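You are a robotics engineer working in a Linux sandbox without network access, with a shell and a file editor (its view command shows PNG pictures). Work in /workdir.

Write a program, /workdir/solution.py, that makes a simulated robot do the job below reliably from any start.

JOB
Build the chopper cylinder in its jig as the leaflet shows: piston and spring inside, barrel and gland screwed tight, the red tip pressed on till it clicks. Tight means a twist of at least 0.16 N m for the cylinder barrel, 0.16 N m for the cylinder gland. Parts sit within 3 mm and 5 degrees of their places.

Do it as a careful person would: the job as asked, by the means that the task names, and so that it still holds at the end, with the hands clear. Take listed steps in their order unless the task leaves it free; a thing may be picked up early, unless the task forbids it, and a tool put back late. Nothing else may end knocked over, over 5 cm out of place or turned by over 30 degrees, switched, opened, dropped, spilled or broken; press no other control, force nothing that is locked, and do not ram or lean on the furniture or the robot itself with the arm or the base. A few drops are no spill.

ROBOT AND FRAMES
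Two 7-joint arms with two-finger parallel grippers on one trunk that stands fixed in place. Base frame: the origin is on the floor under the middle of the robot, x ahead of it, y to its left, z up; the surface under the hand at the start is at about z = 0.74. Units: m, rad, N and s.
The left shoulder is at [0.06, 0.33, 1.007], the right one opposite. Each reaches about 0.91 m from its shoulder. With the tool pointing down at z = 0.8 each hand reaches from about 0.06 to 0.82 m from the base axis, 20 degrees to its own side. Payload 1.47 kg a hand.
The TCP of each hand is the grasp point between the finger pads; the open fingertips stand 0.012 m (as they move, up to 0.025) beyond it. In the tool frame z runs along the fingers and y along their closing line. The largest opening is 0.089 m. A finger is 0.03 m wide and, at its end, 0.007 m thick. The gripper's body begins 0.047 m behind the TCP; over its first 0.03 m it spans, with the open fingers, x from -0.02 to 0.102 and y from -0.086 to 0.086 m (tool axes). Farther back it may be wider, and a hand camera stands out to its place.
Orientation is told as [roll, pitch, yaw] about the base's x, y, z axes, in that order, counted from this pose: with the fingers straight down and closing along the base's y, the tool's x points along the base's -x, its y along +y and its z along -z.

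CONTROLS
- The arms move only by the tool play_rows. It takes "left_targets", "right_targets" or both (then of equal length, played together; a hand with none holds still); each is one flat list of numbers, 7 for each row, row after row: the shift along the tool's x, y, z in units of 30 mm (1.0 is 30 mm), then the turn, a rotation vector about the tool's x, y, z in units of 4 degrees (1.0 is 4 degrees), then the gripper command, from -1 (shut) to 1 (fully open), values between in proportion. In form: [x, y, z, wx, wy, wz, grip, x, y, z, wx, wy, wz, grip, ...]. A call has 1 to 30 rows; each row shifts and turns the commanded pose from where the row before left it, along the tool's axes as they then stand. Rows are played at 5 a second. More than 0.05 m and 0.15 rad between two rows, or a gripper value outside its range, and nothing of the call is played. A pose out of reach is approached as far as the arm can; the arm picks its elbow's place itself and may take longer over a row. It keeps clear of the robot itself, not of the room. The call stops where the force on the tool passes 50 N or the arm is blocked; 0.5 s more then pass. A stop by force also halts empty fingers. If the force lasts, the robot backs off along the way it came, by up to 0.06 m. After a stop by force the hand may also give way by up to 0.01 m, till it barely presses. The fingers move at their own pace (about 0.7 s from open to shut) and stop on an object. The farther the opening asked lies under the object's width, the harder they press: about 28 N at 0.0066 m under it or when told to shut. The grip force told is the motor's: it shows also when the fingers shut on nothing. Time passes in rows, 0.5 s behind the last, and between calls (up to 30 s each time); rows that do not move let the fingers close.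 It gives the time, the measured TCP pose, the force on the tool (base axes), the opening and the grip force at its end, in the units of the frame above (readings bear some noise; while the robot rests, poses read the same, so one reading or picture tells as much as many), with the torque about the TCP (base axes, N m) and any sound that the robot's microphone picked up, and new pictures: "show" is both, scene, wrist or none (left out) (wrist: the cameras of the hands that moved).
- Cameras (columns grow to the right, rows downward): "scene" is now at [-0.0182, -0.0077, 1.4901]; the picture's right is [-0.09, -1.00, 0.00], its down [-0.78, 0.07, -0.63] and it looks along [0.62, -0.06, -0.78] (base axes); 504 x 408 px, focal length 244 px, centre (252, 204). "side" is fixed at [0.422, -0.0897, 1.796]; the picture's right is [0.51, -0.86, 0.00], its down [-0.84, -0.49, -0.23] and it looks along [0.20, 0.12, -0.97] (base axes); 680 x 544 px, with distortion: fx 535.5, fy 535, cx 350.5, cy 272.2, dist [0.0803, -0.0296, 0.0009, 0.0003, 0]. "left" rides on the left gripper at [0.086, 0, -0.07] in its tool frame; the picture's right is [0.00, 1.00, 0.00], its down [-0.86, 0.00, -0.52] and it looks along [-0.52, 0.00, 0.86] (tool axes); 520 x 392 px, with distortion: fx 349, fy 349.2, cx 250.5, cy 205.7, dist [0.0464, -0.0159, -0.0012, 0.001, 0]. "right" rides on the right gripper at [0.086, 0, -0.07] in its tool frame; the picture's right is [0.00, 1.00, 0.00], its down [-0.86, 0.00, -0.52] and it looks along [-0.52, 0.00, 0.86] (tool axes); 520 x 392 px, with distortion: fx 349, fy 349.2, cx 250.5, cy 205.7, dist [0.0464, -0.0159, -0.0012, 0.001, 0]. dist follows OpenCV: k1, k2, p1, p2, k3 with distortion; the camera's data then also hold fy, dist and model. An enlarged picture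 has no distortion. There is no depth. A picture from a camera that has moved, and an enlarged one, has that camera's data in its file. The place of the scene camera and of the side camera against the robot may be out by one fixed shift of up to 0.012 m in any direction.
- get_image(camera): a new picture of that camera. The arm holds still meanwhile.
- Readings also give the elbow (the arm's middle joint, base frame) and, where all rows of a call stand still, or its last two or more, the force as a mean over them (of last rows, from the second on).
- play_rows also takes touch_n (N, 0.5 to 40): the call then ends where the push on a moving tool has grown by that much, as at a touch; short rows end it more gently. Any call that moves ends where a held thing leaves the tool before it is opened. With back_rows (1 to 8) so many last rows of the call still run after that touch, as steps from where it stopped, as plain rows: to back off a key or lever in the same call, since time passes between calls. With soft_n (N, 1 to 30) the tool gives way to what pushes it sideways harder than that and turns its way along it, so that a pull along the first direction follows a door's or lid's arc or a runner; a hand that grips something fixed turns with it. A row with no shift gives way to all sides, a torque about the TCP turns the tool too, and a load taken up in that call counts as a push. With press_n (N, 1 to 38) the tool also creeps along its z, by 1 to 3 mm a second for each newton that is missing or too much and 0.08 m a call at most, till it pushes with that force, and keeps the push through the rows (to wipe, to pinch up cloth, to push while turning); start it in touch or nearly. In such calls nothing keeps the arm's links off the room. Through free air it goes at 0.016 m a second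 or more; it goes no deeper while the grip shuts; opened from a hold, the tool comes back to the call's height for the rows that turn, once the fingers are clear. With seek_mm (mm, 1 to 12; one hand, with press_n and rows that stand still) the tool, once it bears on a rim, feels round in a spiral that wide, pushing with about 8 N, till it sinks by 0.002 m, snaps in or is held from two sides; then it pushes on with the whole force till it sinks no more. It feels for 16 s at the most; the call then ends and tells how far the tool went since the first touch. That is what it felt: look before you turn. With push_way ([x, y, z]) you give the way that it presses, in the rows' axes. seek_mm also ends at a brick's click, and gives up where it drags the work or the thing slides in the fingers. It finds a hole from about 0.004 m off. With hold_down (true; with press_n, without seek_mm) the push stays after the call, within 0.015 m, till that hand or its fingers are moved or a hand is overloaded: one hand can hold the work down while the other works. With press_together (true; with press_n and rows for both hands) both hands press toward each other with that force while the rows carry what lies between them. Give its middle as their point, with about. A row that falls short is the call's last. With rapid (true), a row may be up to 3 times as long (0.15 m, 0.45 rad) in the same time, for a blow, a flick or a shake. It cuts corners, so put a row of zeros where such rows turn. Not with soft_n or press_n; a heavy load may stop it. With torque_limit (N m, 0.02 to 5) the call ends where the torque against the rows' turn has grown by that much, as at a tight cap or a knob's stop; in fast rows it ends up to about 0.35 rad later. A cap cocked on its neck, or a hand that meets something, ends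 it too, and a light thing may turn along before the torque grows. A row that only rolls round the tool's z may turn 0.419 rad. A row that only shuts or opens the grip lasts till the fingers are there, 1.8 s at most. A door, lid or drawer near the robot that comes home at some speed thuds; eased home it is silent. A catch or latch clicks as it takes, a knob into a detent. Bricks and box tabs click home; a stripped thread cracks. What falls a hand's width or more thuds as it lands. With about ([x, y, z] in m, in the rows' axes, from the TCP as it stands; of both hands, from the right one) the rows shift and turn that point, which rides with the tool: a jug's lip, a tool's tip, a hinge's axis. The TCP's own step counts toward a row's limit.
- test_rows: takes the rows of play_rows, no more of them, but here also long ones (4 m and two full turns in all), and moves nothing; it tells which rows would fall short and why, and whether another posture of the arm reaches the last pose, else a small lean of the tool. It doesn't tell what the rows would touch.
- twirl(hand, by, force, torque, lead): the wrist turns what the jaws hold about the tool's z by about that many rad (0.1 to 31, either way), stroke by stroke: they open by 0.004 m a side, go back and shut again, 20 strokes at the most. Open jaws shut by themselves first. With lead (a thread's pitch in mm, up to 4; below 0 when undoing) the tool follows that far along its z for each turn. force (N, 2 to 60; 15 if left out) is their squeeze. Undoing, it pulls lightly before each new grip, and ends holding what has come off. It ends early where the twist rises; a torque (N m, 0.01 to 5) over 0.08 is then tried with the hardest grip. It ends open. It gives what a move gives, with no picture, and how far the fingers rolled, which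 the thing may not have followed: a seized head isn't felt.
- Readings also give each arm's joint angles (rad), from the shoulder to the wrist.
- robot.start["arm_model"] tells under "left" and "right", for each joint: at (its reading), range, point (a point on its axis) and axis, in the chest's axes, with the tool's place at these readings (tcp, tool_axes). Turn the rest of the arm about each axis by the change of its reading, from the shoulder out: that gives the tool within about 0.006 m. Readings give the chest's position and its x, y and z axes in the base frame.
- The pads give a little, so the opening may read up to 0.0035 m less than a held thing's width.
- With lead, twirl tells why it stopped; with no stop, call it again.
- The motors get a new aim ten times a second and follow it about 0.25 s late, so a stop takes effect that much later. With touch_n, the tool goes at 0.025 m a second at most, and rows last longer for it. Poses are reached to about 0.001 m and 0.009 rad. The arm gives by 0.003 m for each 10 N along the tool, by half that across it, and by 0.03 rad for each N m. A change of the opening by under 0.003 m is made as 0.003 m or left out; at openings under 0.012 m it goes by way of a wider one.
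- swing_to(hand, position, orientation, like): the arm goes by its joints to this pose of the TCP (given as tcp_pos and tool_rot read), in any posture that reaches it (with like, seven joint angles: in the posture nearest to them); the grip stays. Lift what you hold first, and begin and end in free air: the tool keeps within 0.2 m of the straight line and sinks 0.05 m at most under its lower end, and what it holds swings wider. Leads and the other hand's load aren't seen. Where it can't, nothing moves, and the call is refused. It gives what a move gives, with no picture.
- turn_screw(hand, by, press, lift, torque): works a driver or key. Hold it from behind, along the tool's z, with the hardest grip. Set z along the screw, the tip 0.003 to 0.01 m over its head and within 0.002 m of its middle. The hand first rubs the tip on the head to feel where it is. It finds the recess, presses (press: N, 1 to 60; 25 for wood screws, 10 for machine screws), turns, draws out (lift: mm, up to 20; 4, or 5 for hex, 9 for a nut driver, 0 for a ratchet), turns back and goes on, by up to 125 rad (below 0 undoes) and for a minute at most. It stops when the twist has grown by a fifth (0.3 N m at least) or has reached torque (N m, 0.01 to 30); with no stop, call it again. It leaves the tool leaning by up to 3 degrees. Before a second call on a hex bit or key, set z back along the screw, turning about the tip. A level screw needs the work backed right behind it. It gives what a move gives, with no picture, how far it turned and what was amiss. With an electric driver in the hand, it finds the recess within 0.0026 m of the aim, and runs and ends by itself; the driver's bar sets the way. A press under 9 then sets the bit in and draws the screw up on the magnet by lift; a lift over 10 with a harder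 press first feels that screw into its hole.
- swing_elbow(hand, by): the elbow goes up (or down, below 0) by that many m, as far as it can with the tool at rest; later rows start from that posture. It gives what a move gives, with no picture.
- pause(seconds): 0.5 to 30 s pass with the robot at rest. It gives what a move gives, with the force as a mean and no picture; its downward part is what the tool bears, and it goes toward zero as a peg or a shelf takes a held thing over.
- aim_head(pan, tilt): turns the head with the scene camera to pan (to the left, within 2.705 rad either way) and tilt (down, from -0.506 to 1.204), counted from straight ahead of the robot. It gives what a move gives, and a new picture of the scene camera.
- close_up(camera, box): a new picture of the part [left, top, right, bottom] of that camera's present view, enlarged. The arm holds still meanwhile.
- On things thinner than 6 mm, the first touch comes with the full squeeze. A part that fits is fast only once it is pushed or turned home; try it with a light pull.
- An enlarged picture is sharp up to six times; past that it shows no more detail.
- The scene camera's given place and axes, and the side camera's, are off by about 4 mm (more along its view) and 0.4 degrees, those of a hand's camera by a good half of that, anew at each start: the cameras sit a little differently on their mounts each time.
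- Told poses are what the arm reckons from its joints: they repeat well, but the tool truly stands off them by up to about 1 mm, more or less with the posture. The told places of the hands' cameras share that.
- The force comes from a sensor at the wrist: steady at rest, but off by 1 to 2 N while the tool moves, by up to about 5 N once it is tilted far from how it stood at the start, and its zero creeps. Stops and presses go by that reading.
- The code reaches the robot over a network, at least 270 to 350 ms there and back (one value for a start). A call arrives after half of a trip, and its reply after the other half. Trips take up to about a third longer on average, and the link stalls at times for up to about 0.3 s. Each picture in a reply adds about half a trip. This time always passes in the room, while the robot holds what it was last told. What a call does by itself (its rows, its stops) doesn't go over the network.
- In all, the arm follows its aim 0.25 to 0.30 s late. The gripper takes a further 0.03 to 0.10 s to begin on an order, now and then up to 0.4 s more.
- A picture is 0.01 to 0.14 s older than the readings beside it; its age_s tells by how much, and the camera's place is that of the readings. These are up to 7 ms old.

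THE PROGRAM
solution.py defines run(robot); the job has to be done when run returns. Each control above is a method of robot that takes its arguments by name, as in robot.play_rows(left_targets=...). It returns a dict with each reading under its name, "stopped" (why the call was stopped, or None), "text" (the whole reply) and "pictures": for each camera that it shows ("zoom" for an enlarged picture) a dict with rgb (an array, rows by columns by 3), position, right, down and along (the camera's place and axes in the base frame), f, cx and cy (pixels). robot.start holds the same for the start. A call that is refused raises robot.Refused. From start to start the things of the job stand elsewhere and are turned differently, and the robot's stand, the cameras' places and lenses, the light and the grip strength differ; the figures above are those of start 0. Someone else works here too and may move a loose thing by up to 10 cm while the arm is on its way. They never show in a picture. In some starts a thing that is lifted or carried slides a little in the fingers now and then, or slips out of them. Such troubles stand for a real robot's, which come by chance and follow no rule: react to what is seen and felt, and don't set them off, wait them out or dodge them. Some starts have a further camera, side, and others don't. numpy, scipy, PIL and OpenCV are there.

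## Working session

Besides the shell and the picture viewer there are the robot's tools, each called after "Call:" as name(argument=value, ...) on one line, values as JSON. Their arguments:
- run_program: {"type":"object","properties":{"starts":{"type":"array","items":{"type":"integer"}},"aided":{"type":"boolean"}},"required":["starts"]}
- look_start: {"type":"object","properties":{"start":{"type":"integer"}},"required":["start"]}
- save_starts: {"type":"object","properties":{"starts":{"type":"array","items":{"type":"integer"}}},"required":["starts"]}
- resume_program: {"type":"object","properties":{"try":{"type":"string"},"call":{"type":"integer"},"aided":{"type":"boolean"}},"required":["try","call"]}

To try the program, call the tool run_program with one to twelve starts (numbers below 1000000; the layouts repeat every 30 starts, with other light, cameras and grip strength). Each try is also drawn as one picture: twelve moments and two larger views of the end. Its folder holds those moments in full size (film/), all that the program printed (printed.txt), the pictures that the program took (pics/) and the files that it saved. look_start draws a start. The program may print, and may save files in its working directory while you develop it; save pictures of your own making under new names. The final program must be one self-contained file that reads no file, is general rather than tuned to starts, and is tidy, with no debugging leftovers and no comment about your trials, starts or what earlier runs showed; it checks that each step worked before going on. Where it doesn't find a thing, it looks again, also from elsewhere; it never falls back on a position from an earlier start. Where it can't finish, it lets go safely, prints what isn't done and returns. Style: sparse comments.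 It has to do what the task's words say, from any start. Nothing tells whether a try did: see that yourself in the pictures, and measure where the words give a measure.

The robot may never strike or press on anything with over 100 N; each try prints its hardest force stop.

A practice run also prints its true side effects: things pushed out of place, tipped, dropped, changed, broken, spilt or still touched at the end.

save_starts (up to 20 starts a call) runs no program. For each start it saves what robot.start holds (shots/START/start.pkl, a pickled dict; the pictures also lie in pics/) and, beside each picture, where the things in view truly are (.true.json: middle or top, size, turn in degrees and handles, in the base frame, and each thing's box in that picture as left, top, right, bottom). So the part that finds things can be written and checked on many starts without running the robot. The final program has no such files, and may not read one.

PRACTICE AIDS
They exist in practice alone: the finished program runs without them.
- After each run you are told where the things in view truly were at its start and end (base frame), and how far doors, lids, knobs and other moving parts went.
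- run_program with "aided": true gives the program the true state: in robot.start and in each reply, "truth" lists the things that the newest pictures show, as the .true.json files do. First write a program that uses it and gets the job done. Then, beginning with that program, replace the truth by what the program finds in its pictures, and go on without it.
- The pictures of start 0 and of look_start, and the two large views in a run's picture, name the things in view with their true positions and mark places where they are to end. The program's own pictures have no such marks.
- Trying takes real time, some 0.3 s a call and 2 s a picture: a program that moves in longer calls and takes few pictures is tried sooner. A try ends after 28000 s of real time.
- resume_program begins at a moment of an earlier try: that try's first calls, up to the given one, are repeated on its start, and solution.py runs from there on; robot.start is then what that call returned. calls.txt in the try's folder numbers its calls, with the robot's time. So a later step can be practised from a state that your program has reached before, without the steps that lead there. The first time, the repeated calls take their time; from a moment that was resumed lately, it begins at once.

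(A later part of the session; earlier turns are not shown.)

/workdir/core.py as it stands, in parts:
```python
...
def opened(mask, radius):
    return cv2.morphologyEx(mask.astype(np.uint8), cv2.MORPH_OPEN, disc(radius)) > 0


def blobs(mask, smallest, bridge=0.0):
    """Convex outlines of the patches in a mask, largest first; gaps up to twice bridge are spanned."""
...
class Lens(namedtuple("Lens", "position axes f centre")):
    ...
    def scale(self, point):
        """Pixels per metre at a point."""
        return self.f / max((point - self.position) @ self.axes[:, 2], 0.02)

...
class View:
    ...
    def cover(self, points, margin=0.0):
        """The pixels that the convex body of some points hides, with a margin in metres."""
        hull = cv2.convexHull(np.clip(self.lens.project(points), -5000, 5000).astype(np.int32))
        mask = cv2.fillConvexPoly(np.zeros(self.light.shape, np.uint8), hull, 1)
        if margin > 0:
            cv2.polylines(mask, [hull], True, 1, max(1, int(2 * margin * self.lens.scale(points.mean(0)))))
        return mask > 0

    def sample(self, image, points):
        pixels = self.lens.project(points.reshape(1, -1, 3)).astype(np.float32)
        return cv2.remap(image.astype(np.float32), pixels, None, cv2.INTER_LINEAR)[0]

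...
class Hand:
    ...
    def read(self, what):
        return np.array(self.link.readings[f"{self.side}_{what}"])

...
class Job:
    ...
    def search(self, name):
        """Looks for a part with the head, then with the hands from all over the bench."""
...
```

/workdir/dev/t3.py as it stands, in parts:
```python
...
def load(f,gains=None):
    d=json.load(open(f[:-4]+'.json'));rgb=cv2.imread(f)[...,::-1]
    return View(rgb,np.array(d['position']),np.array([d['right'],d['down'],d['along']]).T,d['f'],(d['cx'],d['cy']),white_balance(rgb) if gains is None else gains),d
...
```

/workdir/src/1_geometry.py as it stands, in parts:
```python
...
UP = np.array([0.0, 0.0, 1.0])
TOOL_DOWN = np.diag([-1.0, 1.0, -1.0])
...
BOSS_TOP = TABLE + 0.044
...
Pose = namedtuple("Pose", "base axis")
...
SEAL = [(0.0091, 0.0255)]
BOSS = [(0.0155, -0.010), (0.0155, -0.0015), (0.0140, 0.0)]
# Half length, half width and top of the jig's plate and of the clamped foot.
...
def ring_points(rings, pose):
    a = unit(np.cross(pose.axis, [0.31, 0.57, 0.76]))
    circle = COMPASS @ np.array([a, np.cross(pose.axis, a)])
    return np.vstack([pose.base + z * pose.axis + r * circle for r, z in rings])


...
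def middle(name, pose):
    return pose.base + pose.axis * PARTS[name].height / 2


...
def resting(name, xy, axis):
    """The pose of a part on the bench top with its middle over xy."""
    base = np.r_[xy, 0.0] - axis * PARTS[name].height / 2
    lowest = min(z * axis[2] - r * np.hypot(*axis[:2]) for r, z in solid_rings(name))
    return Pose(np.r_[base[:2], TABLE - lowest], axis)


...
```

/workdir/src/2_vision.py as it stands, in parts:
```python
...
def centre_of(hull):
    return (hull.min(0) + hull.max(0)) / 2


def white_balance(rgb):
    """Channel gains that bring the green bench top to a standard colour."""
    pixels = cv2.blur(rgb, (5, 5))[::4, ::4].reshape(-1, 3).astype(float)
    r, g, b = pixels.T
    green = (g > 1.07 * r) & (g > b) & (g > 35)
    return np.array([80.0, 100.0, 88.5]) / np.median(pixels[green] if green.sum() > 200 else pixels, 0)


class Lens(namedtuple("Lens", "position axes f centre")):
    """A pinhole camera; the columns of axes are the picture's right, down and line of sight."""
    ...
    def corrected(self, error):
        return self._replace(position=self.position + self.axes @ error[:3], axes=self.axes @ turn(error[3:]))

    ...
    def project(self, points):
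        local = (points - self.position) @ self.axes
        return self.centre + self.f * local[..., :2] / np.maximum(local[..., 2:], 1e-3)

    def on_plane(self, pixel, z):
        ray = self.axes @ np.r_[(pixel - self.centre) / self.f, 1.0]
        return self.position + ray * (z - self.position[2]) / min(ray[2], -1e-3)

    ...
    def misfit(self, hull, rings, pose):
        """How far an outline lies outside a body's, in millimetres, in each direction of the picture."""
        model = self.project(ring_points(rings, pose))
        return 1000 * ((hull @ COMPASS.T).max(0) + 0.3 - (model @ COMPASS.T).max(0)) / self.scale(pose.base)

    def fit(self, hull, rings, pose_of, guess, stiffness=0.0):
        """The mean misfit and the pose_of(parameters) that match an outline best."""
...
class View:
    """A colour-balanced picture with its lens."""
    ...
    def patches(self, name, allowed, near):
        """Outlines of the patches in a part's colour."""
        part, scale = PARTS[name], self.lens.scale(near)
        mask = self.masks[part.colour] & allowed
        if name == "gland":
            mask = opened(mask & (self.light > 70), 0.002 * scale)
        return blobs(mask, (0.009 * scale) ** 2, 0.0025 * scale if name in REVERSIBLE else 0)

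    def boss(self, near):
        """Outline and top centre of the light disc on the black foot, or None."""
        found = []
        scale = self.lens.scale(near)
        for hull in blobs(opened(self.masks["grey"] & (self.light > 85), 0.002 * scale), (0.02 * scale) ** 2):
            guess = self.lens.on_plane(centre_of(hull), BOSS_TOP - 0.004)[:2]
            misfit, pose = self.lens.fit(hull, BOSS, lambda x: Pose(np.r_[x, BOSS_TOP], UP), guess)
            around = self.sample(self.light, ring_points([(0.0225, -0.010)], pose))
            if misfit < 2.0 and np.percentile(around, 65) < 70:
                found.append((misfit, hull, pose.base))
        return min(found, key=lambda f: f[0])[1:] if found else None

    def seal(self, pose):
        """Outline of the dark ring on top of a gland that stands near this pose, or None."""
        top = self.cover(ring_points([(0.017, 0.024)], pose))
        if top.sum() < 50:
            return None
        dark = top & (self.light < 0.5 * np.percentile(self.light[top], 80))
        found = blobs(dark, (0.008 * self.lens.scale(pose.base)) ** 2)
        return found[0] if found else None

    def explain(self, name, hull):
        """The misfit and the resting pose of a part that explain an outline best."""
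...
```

View /workdir/runs/014_start1/film.png

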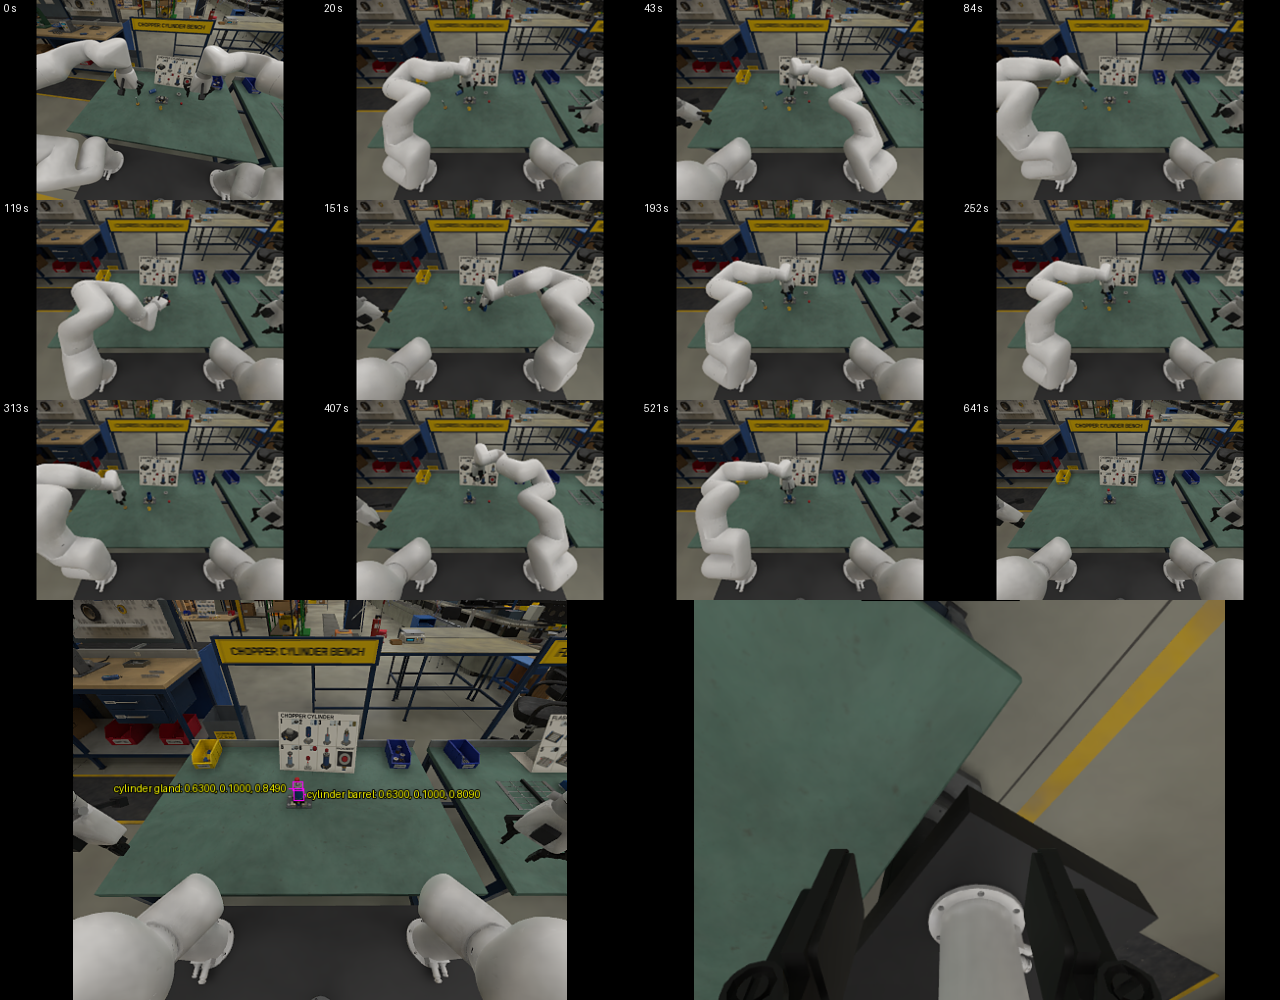

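```bash
cd /workdir; ls -l --time-style=full-iso solution.py runs/014_start*/log.txt runs/014_start*/start.pkl runs/013_start0/survey.pkl | awk '{print $7,$9}'; ls runs/014_start1/film runs/014_start1/pics | head -30 | tr '\n' ' '; sed -n '/> pick barrel/,/! pick/p' runs/014_start1/log.txt | grep "^      " | head -12 | cut -c1-200; grep -A14 "^! pick" runs/014_start1/log.txt | grep "^      " | cut -c1-160; du -sh runs/014_start1
```

```text
15:05:45.562251004 runs/013_start0/survey.pkl
15:23:26.507116790 runs/014_start0/log.txt
15:13:41.811474243 runs/014_start0/start.pkl
15:24:21.857848910 runs/014_start1/log.txt
15:13:41.807355750 runs/014_start1/start.pkl
15:23:28.119311203 runs/014_start2/log.txt
15:13:41.814007969 runs/014_start2/start.pkl
15:23:28.267445079 runs/014_start3/log.txt
15:13:41.954085665 runs/014_start3/start.pkl
15:13:22.640258141 solution.py
runs/014_start1/film: 00_0s.png 01_20s.png 02_43s.png 03_84s.png 04_119s.png 05_151s.png 06_193s.png 07_252s.png 08_313s.png 09_407s.png 10_521s.png 11_641s.png  runs/014_start1/pics: 000_left.json 000_left.png 000_right.json 000_right.png 000_scene.json 000_scene.png 000_side.json 000_side.png 004_scene.json 004_scene.png 005_zoom.json 005_zoom.png 006_zoom.json 006_zoom.png 007_zoom.json       [35] 60.5 swing r n=0  p=[0.2479, -0.5488, 0.9974] F=[0.0, -0.1, -0.7] Tz=-0.01 w=0.0887 
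      [36] 65.3 swing l n=0  p=[0.6877, 0.2589, 0.8904] F=[-0.1, 0.0, 0.0] Tz=0.01 w=0.0887 
      [37] picture left look left barrel
      [38] picture left look left barrel
      [39] 68.5 play_ l n=1  p=[0.6856, 0.2595, 0.8896] F=[-0.1, 0.1, 0.0] Tz=0.01 w=0.064 
      [40] 69.6 play_ l n=1  p=[0.6856, 0.2594, 0.8896] F=[0.1, -0.1, 0.0] Tz=0.01 w=0.064 
      [41] 75.3 play_ l n=5 {'touch_n': 5} p=[0.7148, 0.2239, 0.7909] F=[-0.5, 0.2, 1.2] Tz=0.03 w=0.064 stopped in row 5 (left hand): the force on the tool changed by as much as was asked; the comman
      [45] 87.8 swing l n=0  p=[0.6859, 0.2607, 0.8908] F=[0.1, 0.1, 0.1] Tz=0.0 w=0.0781 
      [46] picture left look left barrel
      [47] picture left look left barrel
      [48] 94.9 swing l n=0  p=[0.7391, 0.2366, 0.8901] F=[0.6, -0.3, -0.3] Tz=0.05 w=0.0781 
      [49] picture left look left barrel
      [42] 76.6 play_ l n=1  p=[0.7133, 0.2245, 0.7897] F=[-0.2, 0.0, 0.0] Tz=0.01 w=0.0781 
      [43] 84.3 play_ l n=6 {'touch_n': 8} p=[0.6758, 0.2721, 0.927] F=[0.0, -0.1, 0.1] Tz=0.01 w=0.0781 
      [44] 85.4 play_ r n=1  p=[0.248, -0.5489, 0.9976] F=[0.0, 0.1, -0.1] Tz=0.0 w=0.0887 
      [45] 87.8 swing l n=0  p=[0.6859, 0.2607, 0.8908] F=[0.1, 0.1, 0.1] Tz=0.0 w=0.0781 
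      [46] picture left look left barrel
      [47] picture left look left barrel
35M	runs/014_start1
```

```bash
cd /workdir; cat > dev/sumlog.py <<'EOF'
import sys,re,glob
import numpy as np
for d in sorted(glob.glob(f'/workdir/runs/{sys.argv[1]}*'),key=lambda s:(s.split('/')[-1][:3],int(s.split('start')[-1]))):
    L=open(d+'/log.txt').read().split('\n'); out=[]; cur=''
    for i,l in enumerate(L):
        if l.startswith('> '): cur=l[2:] if not l.startswith(('> choose','> look')) else cur
        if l.startswith('!'): out.append(l[:90])
        if 'seek_mm' in l: out.append('SEEK '+cur+' '+re.sub(r'.*w=[\d.]+','',l)[:170])
        if 'heard' in l: out.append(cur+':'+re.search(r'heard[^|]*',l).group(0).strip()+(' @'+re.search(r"press_n': \d+",l).group(0)[10:] if 'press_n' in l else ''))
        m=re.match(r'  inhand (\w+) (\w+) true .* tilt (\d+) .*err_mm \[(.*?)\]',l)
        if m:
            e=np.array(m.group(4).split(),float)
            if np.abs(e).max()>2.3 or 3<int(m.group(3))<86: out.append(f'inhand {m.group(1)} {m.group(2)} tilt {m.group(3)} {e}')
        if l.startswith('> screw'):
            j=i+1
            while j<len(L) and not (L[j].startswith(('> pick','> let_go','> click'))): j+=1
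            T=[float(re.search(r'Tz=(\S+)',x).group(1)) for x in L[i:j] if 'Tz=' in x]
            n=sum('torque_limit' in x for x in L[i:j]); sw=[x for x in L[i:j] if x.startswith('< choose_sweep')][0]
            out.append(f"{l[8:]} {re.search(r'(left|right) (.*?\])',sw).group(0)} strokes {n} peak {max(T)}")
        if l.startswith('> click'): out.append('click')
        if l.startswith('> search'): out.append(l[2:])
        if l.startswith('Traceback'): out.append('TRACEBACK '+L[-3][:100])
    print(d.split('/')[-1],'; '.join(out))
EOF
python3 dev/sumlog.py 014; sed -n '/> screw gland/,/> pick tip/p' runs/014_start2/log.txt | cut -c1-150 | tail -24;  sed -n '/> pick tip/,$p' runs/014_start2/log.txt | cut -c1-190 | tail -12
```

```text
014_start0 SEEK insert right  the right tool went since the first touch: [-0.0032, -0.0019, -0.0009]; barrel right [-75. 150.  -6.] strokes 8 peak 0.26; inhand carried piston tilt 0 [ 2.7  1.7 -0.2]; search spring; SEEK insert right  the right tool went since the first touch: [-0.0012, 0.0004, -0.0178] | stopped in row 2 (right hand): it sank and bears again, or is held from two sides; the commanded ; gland left [-180.  150.    0.] strokes 8 peak 0.26; insert left:heard: snap @18
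014_start1 ! pick: the hand met something on its way; barrel left [-142.  150.    0.] strokes 8 peak 0.29; gland left [-195.  150.    0.] strokes 8 peak 0.28; SEEK insert left  the left tool went since the first touch: [0.0014, 0.0003, -0.003]; click; click :heard: snap @29
014_start2 inhand gripped barrel tilt 90 [-2.6  1.1  0. ]; inhand lifted barrel tilt 90 [-3.8  0.9 -1.2]; inhand carried barrel tilt 0 [0.5 0.3 3. ]; barrel right [-158.  150.    0.] strokes 8 peak 0.26; search spring; gland right [-75. 150.  -6.] strokes 8 peak 0.24; insert left:heard: snap @18
014_start3 inhand carried barrel tilt 6 [-0.7 -0.7  1.9]; barrel left [-188.  150.    0.] strokes 8 peak 0.28; search spring; gland left [-188.  150.    0.] strokes 8 peak 0.29; click; click :heard: snap @29
      [219] 465.1 play_ r n=20 {'torque_limit': 0.1} p=[0.6779, -0.0503, 0.8703] F=[-0.7, 2.0, 0.2] Tz=0.04 w=0.0428 
      [220] 466.3 play_ r n=1  p=[0.6783, -0.0505, 0.8713] F=[0.3, 0.1, 0.1] Tz=0.0 w=0.0568 
      [221] 471.1 play_ r n=20  p=[0.6793, -0.0531, 0.8698] F=[-0.1, -0.2, 0.3] Tz=0.0 w=0.0568 
      [222] 473.1 play_ r n=1  p=[0.6796, -0.0536, 0.8701] F=[1.9, 0.2, 0.6] Tz=0.0 w=0.0423 
      [223] 481.6 play_ r n=20 {'torque_limit': 0.1} p=[0.6784, -0.0492, 0.8696] F=[-0.8, 2.7, -0.2] Tz=0.05 w=0.0423 
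      [224] 482.9 play_ r n=1  p=[0.6779, -0.0505, 0.8713] F=[0.2, -0.3, 0.4] Tz=0.01 w=0.0568 
      [225] 487.8 play_ r n=20  p=[0.6803, -0.0532, 0.8698] F=[-0.2, -0.1, 0.8] Tz=0.0 w=0.0568 
      [226] 489.8 play_ r n=1  p=[0.6805, -0.0527, 0.87] F=[0.0, -0.2, 0.6] Tz=0.0 w=0.0423 
      [227] 497.0 play_ r n=20 {'torque_limit': 0.1} p=[0.6783, -0.0502, 0.8698] F=[-0.2, 2.8, 0.9] Tz=0.04 w=0.0423 
      [228] 498.3 play_ r n=1  p=[0.6782, -0.0516, 0.8718] F=[-0.1, -0.1, 0.3] Tz=0.0 w=0.0568 
      [229] 503.1 play_ r n=20  p=[0.68, -0.0535, 0.8704] F=[0.2, 0.1, 0.8] Tz=0.0 w=0.0568 
      [230] 504.9 play_ r n=1  p=[0.6803, -0.0527, 0.8707] F=[0.8, 0.2, 2.9] Tz=-0.02 w=0.0423 
      [231] 506.2 play_ r n=20 {'torque_limit': 0.1} p=[0.68, -0.0525, 0.8708] F=[1.4, 1.6, 2.1] Tz=-0.13 w=0.0423 stopped in row 3 (right hand): the 
      [232] 507.5 play_ r n=1  p=[0.6798, -0.0529, 0.8709] F=[-0.3, 0.2, 0.8] Tz=-0.01 w=0.0568 
      [233] 508.8 play_ r n=2  p=[0.6799, -0.0529, 0.8711] F=[-0.2, 0.0, 0.4] Tz=-0.01 w=0.0568 
      [234] 510.8 play_ r n=1  p=[0.6801, -0.0527, 0.8711] F=[0.8, -0.1, 0.7] Tz=-0.01 w=0.0436 
      [235] 511.9 play_ r n=1  p=[0.68, -0.053, 0.8711] F=[1.1, 0.7, 0.8] Tz=0.11 w=0.0436 
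      [236] 513.0 play_ r n=1  p=[0.6795, -0.0529, 0.8712] F=[1.2, 1.5, 1.1] Tz=0.11 w=0.0436 
      [237] 514.1 play_ r n=1  p=[0.6796, -0.0533, 0.8713] F=[0.6, 2.3, 2.1] Tz=0.2 w=0.0436 
      [238] 515.1 play_ r n=1  p=[0.6804, -0.0532, 0.871] F=[1.2, 1.3, 2.9] Tz=0.2 w=0.0436 
      [239] 516.2 play_ r n=1  p=[0.6799, -0.0532, 0.8711] F=[2.4, 1.1, 2.2] Tz=0.24 w=0.0436 
      [240] 517.4 play_ r n=1  p=[0.6784, -0.0531, 0.87] F=[-0.3, 0.0, 0.8] Tz=-0.01 w=0.0568 
      [241] 519.0 play_ r n=3  p=[0.679, -0.0611, 0.9398] F=[0.0, -0.4, 1.0] Tz=-0.01 w=0.0568 
> pick tip
      [256] picture left inhand left tip carried
  inhand carried tip true [0.675, -0.043, 0.926] tilt 1 yaw -49.0 err_mm [ 0.4  0.9 -0.5] axis [0. 0. 1.]
      [257] 546.6 play_ l n=1 {'touch_n': 5} p=[0.6759, -0.0456, 0.9277] F=[-1.8, -0.5, -0.4] Tz=0.14 w=0.0208 
      [258] 547.7 play_ l n=1 {'touch_n': 5} p=[0.6772, -0.0441, 0.9276] F=[-2.0, -0.5, -0.6] Tz=0.14 w=0.0216 
      [259] 548.7 play_ l n=1 {'touch_n': 5} p=[0.6773, -0.0455, 0.9278] F=[-1.7, -0.6, -0.3] Tz=0.14 w=0.0216 
      [260] 549.8 play_ l n=1 {'touch_n': 5} p=[0.6772, -0.0455, 0.9279] F=[-2.0, -0.6, -0.6] Tz=0.15 w=0.0216 
      [261] 552.3 play_ l n=8 {'touch_n': 3} p=[0.6767, -0.0449, 0.9175] F=[-2.1, -0.8, -0.4] Tz=0.19 w=0.0216 stopped in row 8 (left hand): the force on the tool changed by as much as was a
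      [262] 555.2 play_ l n=10 {'press_n': 18} p=[0.6786, -0.0451, 0.9095] F=[-6.8, 3.7, 17.0] Tz=0.12 w=0.0216 heard: snap
      [263] 557.3 play_ l n=1  p=[0.6776, -0.0445, 0.9094] F=[-2.0, -0.5, -0.7] Tz=0.16 w=0.0356 
      [264] 559.1 play_ l n=5  p=[0.6703, -0.0362, 0.9318] F=[-2.2, -0.5, -0.8] Tz=0.16 w=0.0356 
< insert left (0.1s) True
      [265] 561.7 swing l n=0  p=[0.2477, 0.5483, 0.9977] F=[-2.2, -0.2, -0.9] Tz=0.01 w=0.0356 
```

```bash
cd /workdir; grep -h "^< look\|^< calib" runs/014_start[023]/log.txt | sed 's/([0-9.]*s)//; s/tilt.*err_mm/err/; s/axis.*//' | cut -c1-130;  sed -n '/inhand carried barrel/,/< insert/p' runs/014_start0/log.txt | cut -c1-170 | tail -11; grep -B5 -A1 "seek_mm" runs/014_start0/log.txt | tail -7 | cut -c1-170;  grep -B3 -A12 "seek_mm" runs/014_start1/log.txt | cut -c1-170
```

```text
< calibrate left  boss [0.6309 0.0489 0.784 ] error [-0.243  -1.1824 -4.8822 -1.3168 -0.4044  0.1209] foot [0.624, 0.05, 0.768]
< calibrate right  boss [0.6308 0.0493 0.784 ] error [ 0.4954  2.224  -1.0691 -2.6742 -0.2014 -0.3088] foot [0.624, 0.05, 0.768]
< look right barrel  True true [0.494, 0.024, 0.76] err [-0.2 -0.8  0. ] 
< look right barrel  True true [0.44, 0.0, 0.775] err [ 1.9 -0.9  0. ] 
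< look left piston  True true [0.643, 0.183, 0.792] err [ 1.2 -0.5  0. ] 
< look left spring  False true [0.579, -0.18, 0.758] err [ 68.4 363.7   0. ] 
< look right spring  True true [0.579, -0.18, 0.758] err [0.5 0.1 0. ] 
< look right gland  True true [0.667, -0.228, 0.753] err [ 0.5  0.9 -0.2] 
< look left tip  True true [0.572, -0.119, 0.749] err [ 1.7 -0.5  0. ] 
< calibrate left  boss [ 0.6805 -0.0514  0.784 ] error [-3.1291 -1.4385 -5.0204 -9.4601  4.2682  3.7721] foot [0.673, -0.05, 0.768
< calibrate right  boss [ 0.6796 -0.0516  0.784 ] error [-1.189  -2.195  -5.3582  1.7669  1.0746  1.1968] foot [0.673, -0.05, 0.76
< look left barrel  True true [0.57, -0.005, 0.76] err [-2.6  0.2  0. ] 
< look right barrel  True true [0.48, 0.04, 0.775] err [-1.  -1.6  0. ] 
< look right piston  True true [0.673, 0.071, 0.792] err [ 0.5 -1.4  0. ] 
< look right spring  False true [0.695, -0.296, 0.758] err [-19.8 366.4   0. ] 
< look right spring  True true [0.695, -0.296, 0.758] err [-1.2 -0.6  0. ] 
< look right spring  True true [0.695, -0.296, 0.758] err [-0.9 -0.9  0. ] 
< look right gland  True true [0.763, -0.287, 0.753] err [-1.6 -0.4 -0.2] 
< look left tip  True true [0.803, 0.034, 0.749] err [ 0.6 -0.6  0. ] 
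< calibrate left  boss [0.63   0.1491 0.784 ] error [ 1.2913 -0.6254  0.3267 -3.5658 -0.3695 -1.4693] foot [0.624, 0.15, 0.768]
< calibrate right  boss [0.6295 0.1496 0.784 ] error [-0.7266  1.6725 -1.3723 -3.7566 -0.0375  0.1533] foot [0.624, 0.15, 0.768]
< look left barrel  True true [0.76, 0.175, 0.76] err [-1.8 -0.4  0. ] 
< look left barrel  True true [0.444, 0.002, 0.775] err [ 0.2 -0.4  0. ] 
< look left piston  True true [0.622, 0.267, 0.792] err [ 1.3 -0.6  0. ] 
< look left spring  False true [0.72, 0.325, 0.758] err [-92.8 -58.5   0. ] 
< look left spring  True true [0.72, 0.325, 0.758] err [ 0.2 -0.7  0. ] 
< look left spring  True true [0.72, 0.325, 0.758] err [ 0. -1.  0.] 
< look left gland  True true [0.635, -0.031, 0.753] err [ 0.  -0.8 -0.2] 
< look left tip  True true [0.657, -0.145, 0.749] err [ 0.8 -0.   0. ] 
      [62] picture right inhand right barrel carried
  inhand carried barrel true [0.633, 0.043, 0.895] tilt 0 yaw -104.0 err_mm [ 0.5 -1.9 -0.4] axis [0. 0. 1.]
      [63] 115.6 play_ r n=3 {'touch_n': 5} p=[0.6306, 0.0471, 0.8622] F=[0.3, -0.3, -1.3] Tz=0.01 w=0.0396 
      [64] 116.7 play_ r n=1 {'touch_n': 5} p=[0.6311, 0.0485, 0.8631] F=[0.4, -0.3, -1.4] Tz=0.01 w=0.0396 
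      [65] 117.8 play_ r n=1 {'touch_n': 5} p=[0.6317, 0.0473, 0.8609] F=[0.5, -0.3, -1.3] Tz=0.02 w=0.0396 
      [66] 118.8 play_ r n=1 {'touch_n': 5} p=[0.6306, 0.0476, 0.8617] F=[0.5, -0.1, -1.3] Tz=0.02 w=0.0396 
      [67] 121.2 play_ r n=9 {'touch_n': 3} p=[0.6317, 0.0483, 0.8524] F=[0.2, -0.4, -1.4] Tz=0.01 w=0.0396 stopped in row 8 (right hand): the force on the tool changed b
      [68] 138.9 play_ r n=2 {'press_n': 8, 'seek_mm': 4} p=[0.628, 0.0462, 0.848] F=[3.3, -1.1, 8.3] Tz=-0.01 w=0.0392 the right tool went since the first touch: [-0.003
      [69] 140.5 play_ r n=1  p=[0.628, 0.0461, 0.848] F=[0.4, -0.2, -0.5] Tz=0.01 w=0.0536 
      [70] 143.2 play_ r n=9  p=[0.6307, 0.04, 0.9218] F=[0.5, -0.3, -0.9] Tz=0.01 w=0.0536 
< insert right (0.1s) True
      [165] 348.2 play_ r n=1 {'touch_n': 5} p=[0.631, 0.0476, 0.9408] F=[0.0, -0.9, -0.6] Tz=-0.01 w=0.028 
      [166] 349.3 play_ r n=1 {'touch_n': 5} p=[0.6305, 0.0473, 0.9402] F=[0.2, -0.6, -0.7] Tz=0.0 w=0.028 
      [167] 350.3 play_ r n=1 {'touch_n': 5} p=[0.6305, 0.0488, 0.9408] F=[0.2, -0.3, -0.7] Tz=0.0 w=0.028 
      [168] 351.4 play_ r n=1 {'touch_n': 5} p=[0.6316, 0.0479, 0.9408] F=[0.4, -0.3, -0.6] Tz=0.0 w=0.028 
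      [169] 358.0 play_ r n=30 {'touch_n': 3} p=[0.6314, 0.0496, 0.8879] F=[0.4, -0.5, -0.5] Tz=0.01 w=0.028 stopped in row 29 (right hand): the force on the tool changed
      [170] 361.5 play_ r n=2 {'press_n': 8, 'seek_mm': 4} p=[0.6312, 0.0499, 0.8702] F=[0.2, -0.5, 1.0] Tz=0.0 w=0.028 the right tool went since the first touch: [-0.001
      [171] 362.8 play_ r n=1  p=[0.6311, 0.0499, 0.87] F=[0.4, -0.2, -0.2] Tz=0.01 w=0.042 
      [260] 590.2 play_ l n=1 {'touch_n': 5} p=[0.6296, 0.1025, 0.9259] F=[-0.3, -0.4, -0.1] Tz=0.02 w=0.0213 
      [261] 591.3 play_ l n=1 {'touch_n': 5} p=[0.6285, 0.1024, 0.9255] F=[-0.2, -0.3, -0.4] Tz=0.01 w=0.0213 
      [262] 593.6 play_ l n=9 {'touch_n': 3} p=[0.6293, 0.1018, 0.9178] F=[-0.6, -0.2, 0.2] Tz=0.01 w=0.0213 stopped in row 7 (left hand): the force on the tool changed b
      [263] 611.1 play_ l n=2 {'press_n': 8, 'seek_mm': 4} p=[0.6314, 0.1017, 0.914] F=[-3.0, 0.4, 7.8] Tz=0.0 w=0.0213 the left tool went since the first touch: [0.0014,
      [264] 614.0 play_ l n=10 {'press_n': 18} p=[0.6339, 0.1017, 0.9142] F=[-4.7, 1.1, 18.1] Tz=0.01 w=0.0213 
      [265] 616.4 play_ l n=1  p=[0.6338, 0.1018, 0.9144] F=[-0.4, -0.5, -0.1] Tz=0.01 w=0.0355 
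      [266] 618.3 play_ l n=5  p=[0.6251, 0.105, 0.9299] F=[-0.2, 0.1, -0.2] Tz=0.0 w=0.0355 
< insert left (0.1s) True
> click 
      [267] 619.8 swing l n=0  p=[0.6305, 0.1002, 0.9506] F=[-0.5, -0.4, 0.2] Tz=0.0 w=0.0355 
      [268] 621.3 play_ l n=1  p=[0.6305, 0.1, 0.9505] F=[-0.3, -0.2, -0.1] Tz=0.0 w=0.0 
      [269] 622.9 play_ l n=1 {'touch_n': 5} p=[0.6298, 0.1008, 0.932] F=[-0.1, -0.5, 0.2] Tz=0.01 w=0.0 
      [270] 624.2 play_ l n=1 {'touch_n': 5} p=[0.631, 0.0996, 0.9324] F=[-0.4, -0.2, 0.0] Tz=0.0 w=0.0 
      [271] 625.3 play_ l n=1 {'touch_n': 5} p=[0.6298, 0.1005, 0.9321] F=[-0.3, -0.4, -0.2] Tz=0.0 w=0.0 
      [272] 626.4 play_ l n=1 {'touch_n': 5} p=[0.6297, 0.0997, 0.9322] F=[-0.4, -0.6, -0.1] Tz=0.0 w=0.0 
      [273] 628.7 play_ l n=8 {'touch_n': 3} p=[0.6305, 0.0998, 0.9239] F=[-0.4, -0.2, 0.1] Tz=0.0 w=0.0 stopped in row 7 (left hand): the force on the tool changed by as
```

```bash
cd /workdir/dev; cat > lib.py <<'EOF'
exec(open('/workdir/src/1_geometry.py').read()+open('/workdir/src/2_vision.py').read()+open('/workdir/src/3_hand.py').read()+open('/workdir/src/4_job.py').read())
import pickle,glob,sys,time,json
np.set_printoptions(precision=2,suppress=True,linewidth=200)
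NAMES={'barrel': 'cylinder barrel', 'piston': 'piston with rod', 'spring': 'return spring', 'gland': 'cylinder gland', 'tip': 'rod tip', 'foot': 'cylinder foot'}
def recs(d):
    out=[];gains={}
    with open(d+'/rec.pkl','rb') as f:
        while True:
            try: r=pickle.load(f)
            except EOFError: break
            r['rgb']=cv2.imdecode(r['png'],1)[...,::-1]; r['lens']=Lens(*r['lens']); r['run']=d.split('/')[-1]
            r['wide']=r['camera']!='scene' and r['lens'].f<400
            if r['wide'] or r['camera'] not in gains: gains[r['camera']]=white_balance(r['rgb'])
            r['gains']=gains[r['camera']]; r['T']={k:t for k,v in NAMES.items() for t in (r['truth'] or []) if t['name']==v}
            out.append(r)
    return out
def runs(p): return sorted(glob.glob(f'/workdir/runs/{p}*'),key=lambda s:(s.split('/')[-1][:3],int(s.split('start')[-1])))
def view(r,corrected=True):
    e=r['error'][r['camera']] if corrected and r['camera']!='scene' and r['error'] else np.zeros(6)
    return View(r['rgb'],r['lens'].corrected(e),r['gains'])
def tool(r,side=None):
    s=side or r['camera']; return np.array(r['read'][s+'_tcp_pos']),Rotation.from_euler('xyz',r['read'][s+'_tool_rot']).as_matrix()@TOOL_DOWN
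def montage(ims,cols,size=(260,196),out='/workdir/m.png'):
    ims=[cv2.resize(np.ascontiguousarray(i),size,interpolation=cv2.INTER_AREA) for i in ims]
    while len(ims)%cols: ims.append(ims[0]*0)
    cv2.imwrite(out,np.vstack([np.hstack(ims[i:i+cols]) for i in range(0,len(ims),cols)])[...,::-1])
EOF
cat > t4.py <<'EOF'
exec(open('lib.py').read())
D=[];ims=[]
for d in runs('014'):
    for r in recs(d):
        if r['tag'].startswith('calibrate') and not r['wide']:
            v=view(r,False); near=v.lens.on_plane(np.array([260.,196]),BOSS_TOP); h,b=v.boss(near); D.append((v.lens,h,b,r['run']+r['camera']))
            im=v.light.clip(0,255).astype(np.uint8)[...,None].repeat(3,2).copy(); cv2.polylines(im,[h.astype(np.int32)],True,(255,0,0),1)
            for p in v.lens.project(ring_points(BOSS,Pose(b,UP))): cv2.circle(im,tuple(p.round().astype(int)),1,(0,255,0),-1)
            ims.append(im[46:346,110:410])
def rings(x): return [(x[0],x[1]),(x[0],-x[2]),(x[0]-x[3],0)]
def res(x): return np.concatenate([l.misfit(h,rings(x[:4]/1000),Pose(b+np.r_[x[4+2*i:6+2*i]/1000,0],UP)) for i,(l,h,b,_) in enumerate(D)])
s=least_squares(res,np.r_[15.5,-10,1.5,1.5,np.zeros(2*len(D))],loss='soft_l1',f_scale=.2); print(s.x[:4],np.abs(s.fun).mean()); print(s.fun.reshape(-1,48).mean(1).reshape(-1,4))
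print([int(l.f) for l,*_ in D[:8]])
montage(ims[::4],4,(300,300))
EOF
python3 t4.py
```

```text
[15.33 -6.95  0.81  0.44] 0.3002886597917959
[[ 0.04 -0.38 -0.3  -0.22]
 [-0.12  0.07 -0.01  0.07]
 [-0.05 -0.22  0.05 -0.05]
 [ 0.18 -0.1  -0.14 -0.19]
 [-0.19 -1.41 -0.38  0.27]
 [-0.16 -0.36  0.04 -0.31]
 [ 0.2   0.32  0.5  -0.05]
 [-0.04  0.01 -0.05  0.02]]
[1747, 1327, 1502, 1714, 1605, 1254, 1271, 1596]
```

View /workdir/m.png

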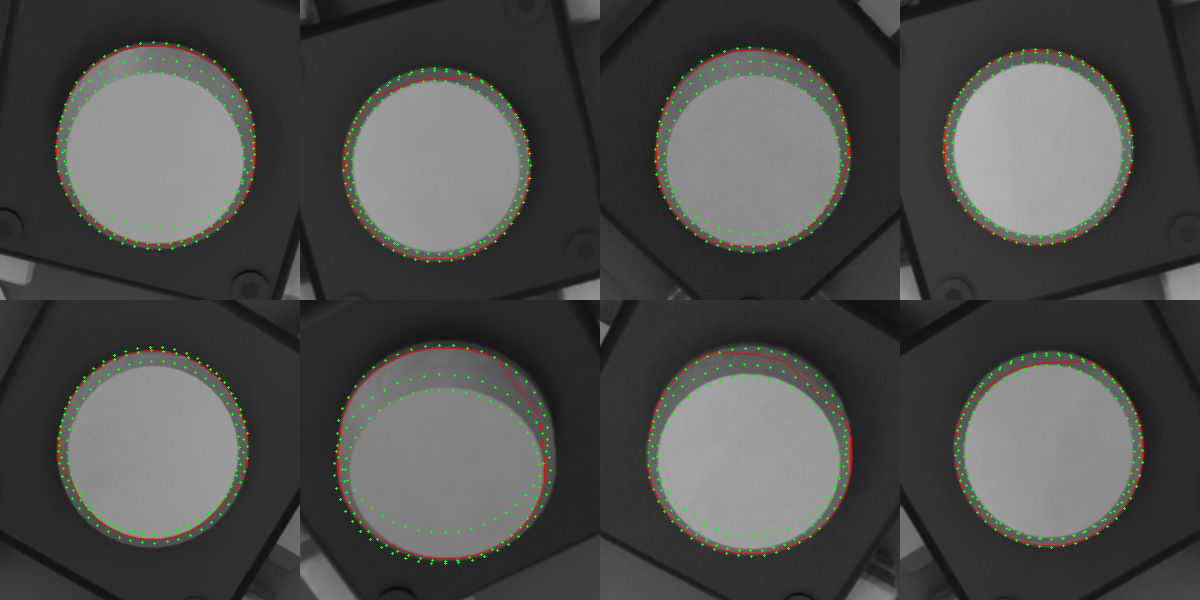

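```bash
cd /workdir/dev; cat > t4.py <<'EOF'
exec(open('lib.py').read())
R=[r for d in runs('014') for r in recs(d) if r['tag'].startswith('calibrate') and not r['wide']]
V=[view(r,False) for r in R]
for k in (1.2,1.3,1.45):
  D=[];ims=[]
  for v in V:
    near=v.lens.on_plane(np.array([260.,196]),BOSS_TOP); h,b=v.boss(near); P=Pose(b,UP)
    black=np.median(v.sample(v.light,ring_points([(0.0225,-0.010)],P)))
    h=blobs(opened((v.light>k*black)&v.cover(ring_points(BOSS,P),0.003),0.002*v.lens.scale(b)),100)[0]
    D.append((v.lens,h,b))
    im=(v.light*1.6).clip(0,255).astype(np.uint8)[...,None].repeat(3,2).copy(); cv2.polylines(im,[h.astype(np.int32)],True,(255,0,0),1); ims.append(im[46:346,110:410])
  def rings(x): return [(x[0],x[1]),(x[0],-x[2]),(x[0]-x[3],0)]
  def res(x): return np.concatenate([l.misfit(h,rings(x[:4]/1000),Pose(b+np.r_[x[4+2*i:6+2*i]/1000,0],UP)) for i,(l,h,b) in enumerate(D)])
  s=least_squares(res,np.r_[15.5,-10,1.5,1.5,np.zeros(2*len(D))],loss='soft_l1',f_scale=.2); print(k,s.x[:4],np.abs(s.fun).mean(),np.abs(s.fun).reshape(-1,48).max(1).max()); print(np.abs(s.fun).reshape(-1,48).mean(1))
  if k==1.3: montage([ims[i] for i in np.argsort(-np.abs(s.fun).reshape(-1,48).mean(1))[:4]],4,(300,300))
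EOF
python3 t4.py
```

```text
1.2 [ 15.84 -10.2    2.85   2.48] 0.11232894192183394 0.9430417568726998
[0.05 0.16 0.13 0.12 0.06 0.05 0.04 0.04 0.04 0.15 0.1  0.06 0.06 0.06 0.08 0.04 0.03 0.17 0.14 0.03 0.12 0.07 0.06 0.02 0.2  0.41 0.55 0.16 0.05 0.14 0.14 0.08]
1.3 [15.8  -9.7   2.65  2.31] 0.11424172071261506 1.147880072012771
[0.04 0.14 0.11 0.12 0.07 0.06 0.04 0.05 0.03 0.21 0.08 0.06 0.07 0.08 0.12 0.04 0.03 0.14 0.12 0.03 0.12 0.06 0.05 0.02 0.2  0.39 0.57 0.15 0.05 0.18 0.14 0.09]
1.45 [15.74 -9.15  2.57  6.43] 0.1303855855748313 3.0535545572970606
[0.05 0.32 0.04 0.12 0.09 0.07 0.04 0.06 0.04 0.41 0.05 0.05 0.07 0.1  0.12 0.05 0.03 0.19 0.05 0.03 0.12 0.04 0.04 0.03 0.23 0.38 0.6  0.27 0.05 0.24 0.1  0.09]
```

View /workdir/m.png

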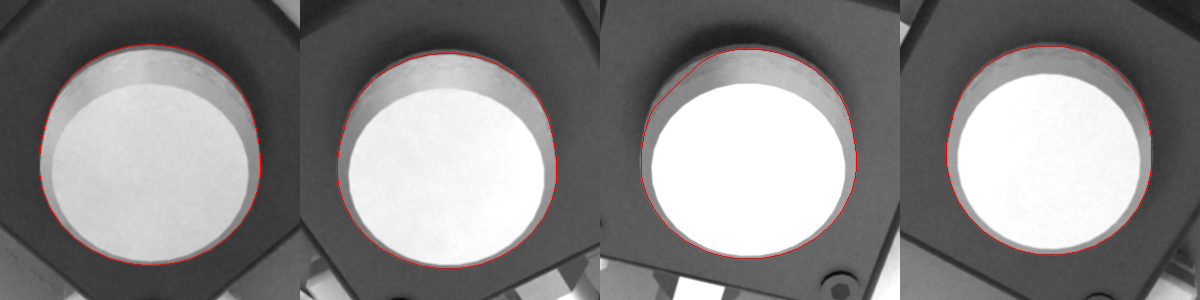

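```bash
cd /workdir; python3 - <<'EOF'
s=open('src/1_geometry.py').read()
s=s.replace("BOSS = [(0.0155, -0.010), (0.0155, -0.0015), (0.0140, 0.0)]","BOSS = [(0.0158, -0.010), (0.0158, -0.0027), (0.0134, 0.0)]")
open('src/1_geometry.py','w').write(s)
s=open('src/2_vision.py').read()
a=s.index("    def boss(self, near):"); b=s.index("    def seal(self")
s=s[:a]+'''    def boss(self, near):
        """Outline and top centre of the light disc on the black foot, or None."""
        def standing(xy):
            return Pose(np.r_[xy, BOSS_TOP], UP)

        found, scale = [], self.lens.scale(near)
        for hull in blobs(opened(self.masks["grey"] & (self.light > 85), 0.002 * scale), (0.02 * scale) ** 2):
            misfit, pose = self.lens.fit(hull, BOSS, standing, self.lens.on_plane(centre_of(hull), BOSS_TOP)[:2])
            around = self.sample(self.light, ring_points([(0.0225, -0.010)], pose))
            if misfit < 2.5 and np.percentile(around, 65) < 70:
                whole = (self.light > 1.25 * np.median(around)) & self.cover(ring_points(BOSS, pose), 0.004)
                for hull in blobs(opened(whole, 0.002 * scale), 0)[:1]:
                    found.append((*self.lens.fit(hull, BOSS, standing, pose.base[:2]), hull))
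        if found:
            _, pose, hull = min(found, key=lambda f: f[0])
            return hull, pose.base

'''+s[b:]
open('src/2_vision.py','w').write(s)
EOF
cd dev; cat > t5.py <<'EOF'
exec(open('lib.py').read())
def calib(sights,boss,ws,wp):
    def residual(x):
        pose = Pose(np.r_[boss[:2] + x[:2], BOSS_TOP], UP)
        misfits = np.array([lens.corrected(x[2:]).misfit(hull, BOSS, pose) for lens, hull in sights])
        return np.r_[misfits.ravel()/wp, misfits.mean(1)/ws, x[2:] / [.002,.002,.004,.004,.004,.004]]
    x = least_squares(residual, np.zeros(8), x_scale=0.002).x
    return boss[:2]+x[:2],x[2:]
RR={d:recs(d) for d in runs('014')}
S={}
for d,R in RR.items():
    for side in('left','right'):
        S[d,side]=[]
        for r in R:
            if r['tag']=='calibrate '+side and not r['wide']:
                v=view(r,False); h,b=v.boss(v.lens.on_plane(np.array([260.,196]),BOSS_TOP)); S[d,side].append((v.lens,h,b))
for ws,wp in((9,1.5),(.1,1.5),(.1,3)):
  E=[]
  for d,R in RR.items():
    for side in('left','right'):
        b,e=calib([s[:2] for s in S[d,side]],S[d,side][-1][2],ws,wp); true=np.round((b-[.03,0])/.05)*.05+[.03,0]; off=b-true
        out=[]
        for r in R:
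            if r['tag'].startswith('look '+side) and not r['wide']:
                n=r['tag'].split()[-1]; v=View(r['rgb'],r['lens'].corrected(e),r['gains']); c=np.array(r['T'][n]['centre'])
                h=v.patches(n,True,c)[0]; m,p=v.explain(n,h)
                if n=='gland': m,p=v.lens.fit(v.seal(p),SEAL,lambda x:resting(n,x,UP),p.base[:2])
                err=(middle(n,p)-c)[:2]*1000; E.append(err); out.append(f'{n[:3]} {m:.2f} {err.round(1)}')
        if wp==1.5 and ws<1: print(d[-6:],side,(off*1000).round(1),(e*1000).round(1),*out)
  print(ws,wp,np.mean(E,0),np.sqrt(np.mean(np.square(E),0)))
EOF
python3 t5.py
```

```text
9 1.5 [ 0.18 -0.29] [0.82 0.74]
start0 left [ 0.6 -0.5] [-0.3 -1.4 -2.  -0.3 -0.3 -0.4] pis 0.21 [ 0.9 -0.6] tip 0.14 [ 1.7 -0.4]
start0 right [ 0.7 -0.6] [ 0.6  1.9  0.8 -2.2 -0.4 -0.4] bar 0.10 [ 0.1 -0.7] bar 0.66 [ 1.6 -0.9] spr 0.08 [0.5 0.2] gla 0.05 [0.6 1. ]
start1 left [0.2 0.5] [-0.1 -2.  -2.2 -0.9  0.6  0.3] bar 0.21 [-0.2  1.6] bar 0.27 [1.2 1.3] bar 0.16 [-0.5 -0.8] pis 0.22 [0.9 1.1] spr 0.21 [ 0.4 -0.3] spr 0.19 [0.4 0.1] tip 0.12 [ 1.  -0.5]
start1 right [ 0.4 -0.3] [ 2.2  1.3  0.4 -1.6  1.9  0.3] bar 0.57 [-0.3 -0.3] gla 0.06 [ 0.9 -0.6]
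start2 left [-0.1 -0.4] [-1.5 -0.6 -0.6 -4.9 -1.4 -0.3] bar 0.39 [-1.  0.] tip 0.18 [ 0.3 -0.3]
start2 right [-0.6 -1. ] [-0.7 -2.9 -1.7  1.9 -0.4 -0. ] bar 0.43 [-0.8 -1.1] pis 0.27 [ 0.3 -1.4] spr 0.39 [-1.1 -0.7] spr 0.29 [-1.  -0.9] gla 0.05 [-1.6 -0.2]
start3 left [-0.  -0.5] [ 1.4 -0.7  5.  -0.8 -0.8 -1. ] bar 0.27 [-0.7 -0.2] bar 0.33 [-0.3 -0.3] pis 0.20 [ 0.9 -0.7] spr 0.33 [ 0.6 -0.5] spr 0.19 [-0. -1.] gla 0.13 [-0.  -0.8] tip 0.13 [ 0.8 -0.2]
start3 right [-0.6 -0.2] [-0.8  1.6  2.8 -1.3  0.7  0.7]
0.1 1.5 [ 0.18 -0.28] [0.84 0.76]
0.1 3 [ 0.19 -0.28] [0.83 0.77]
```

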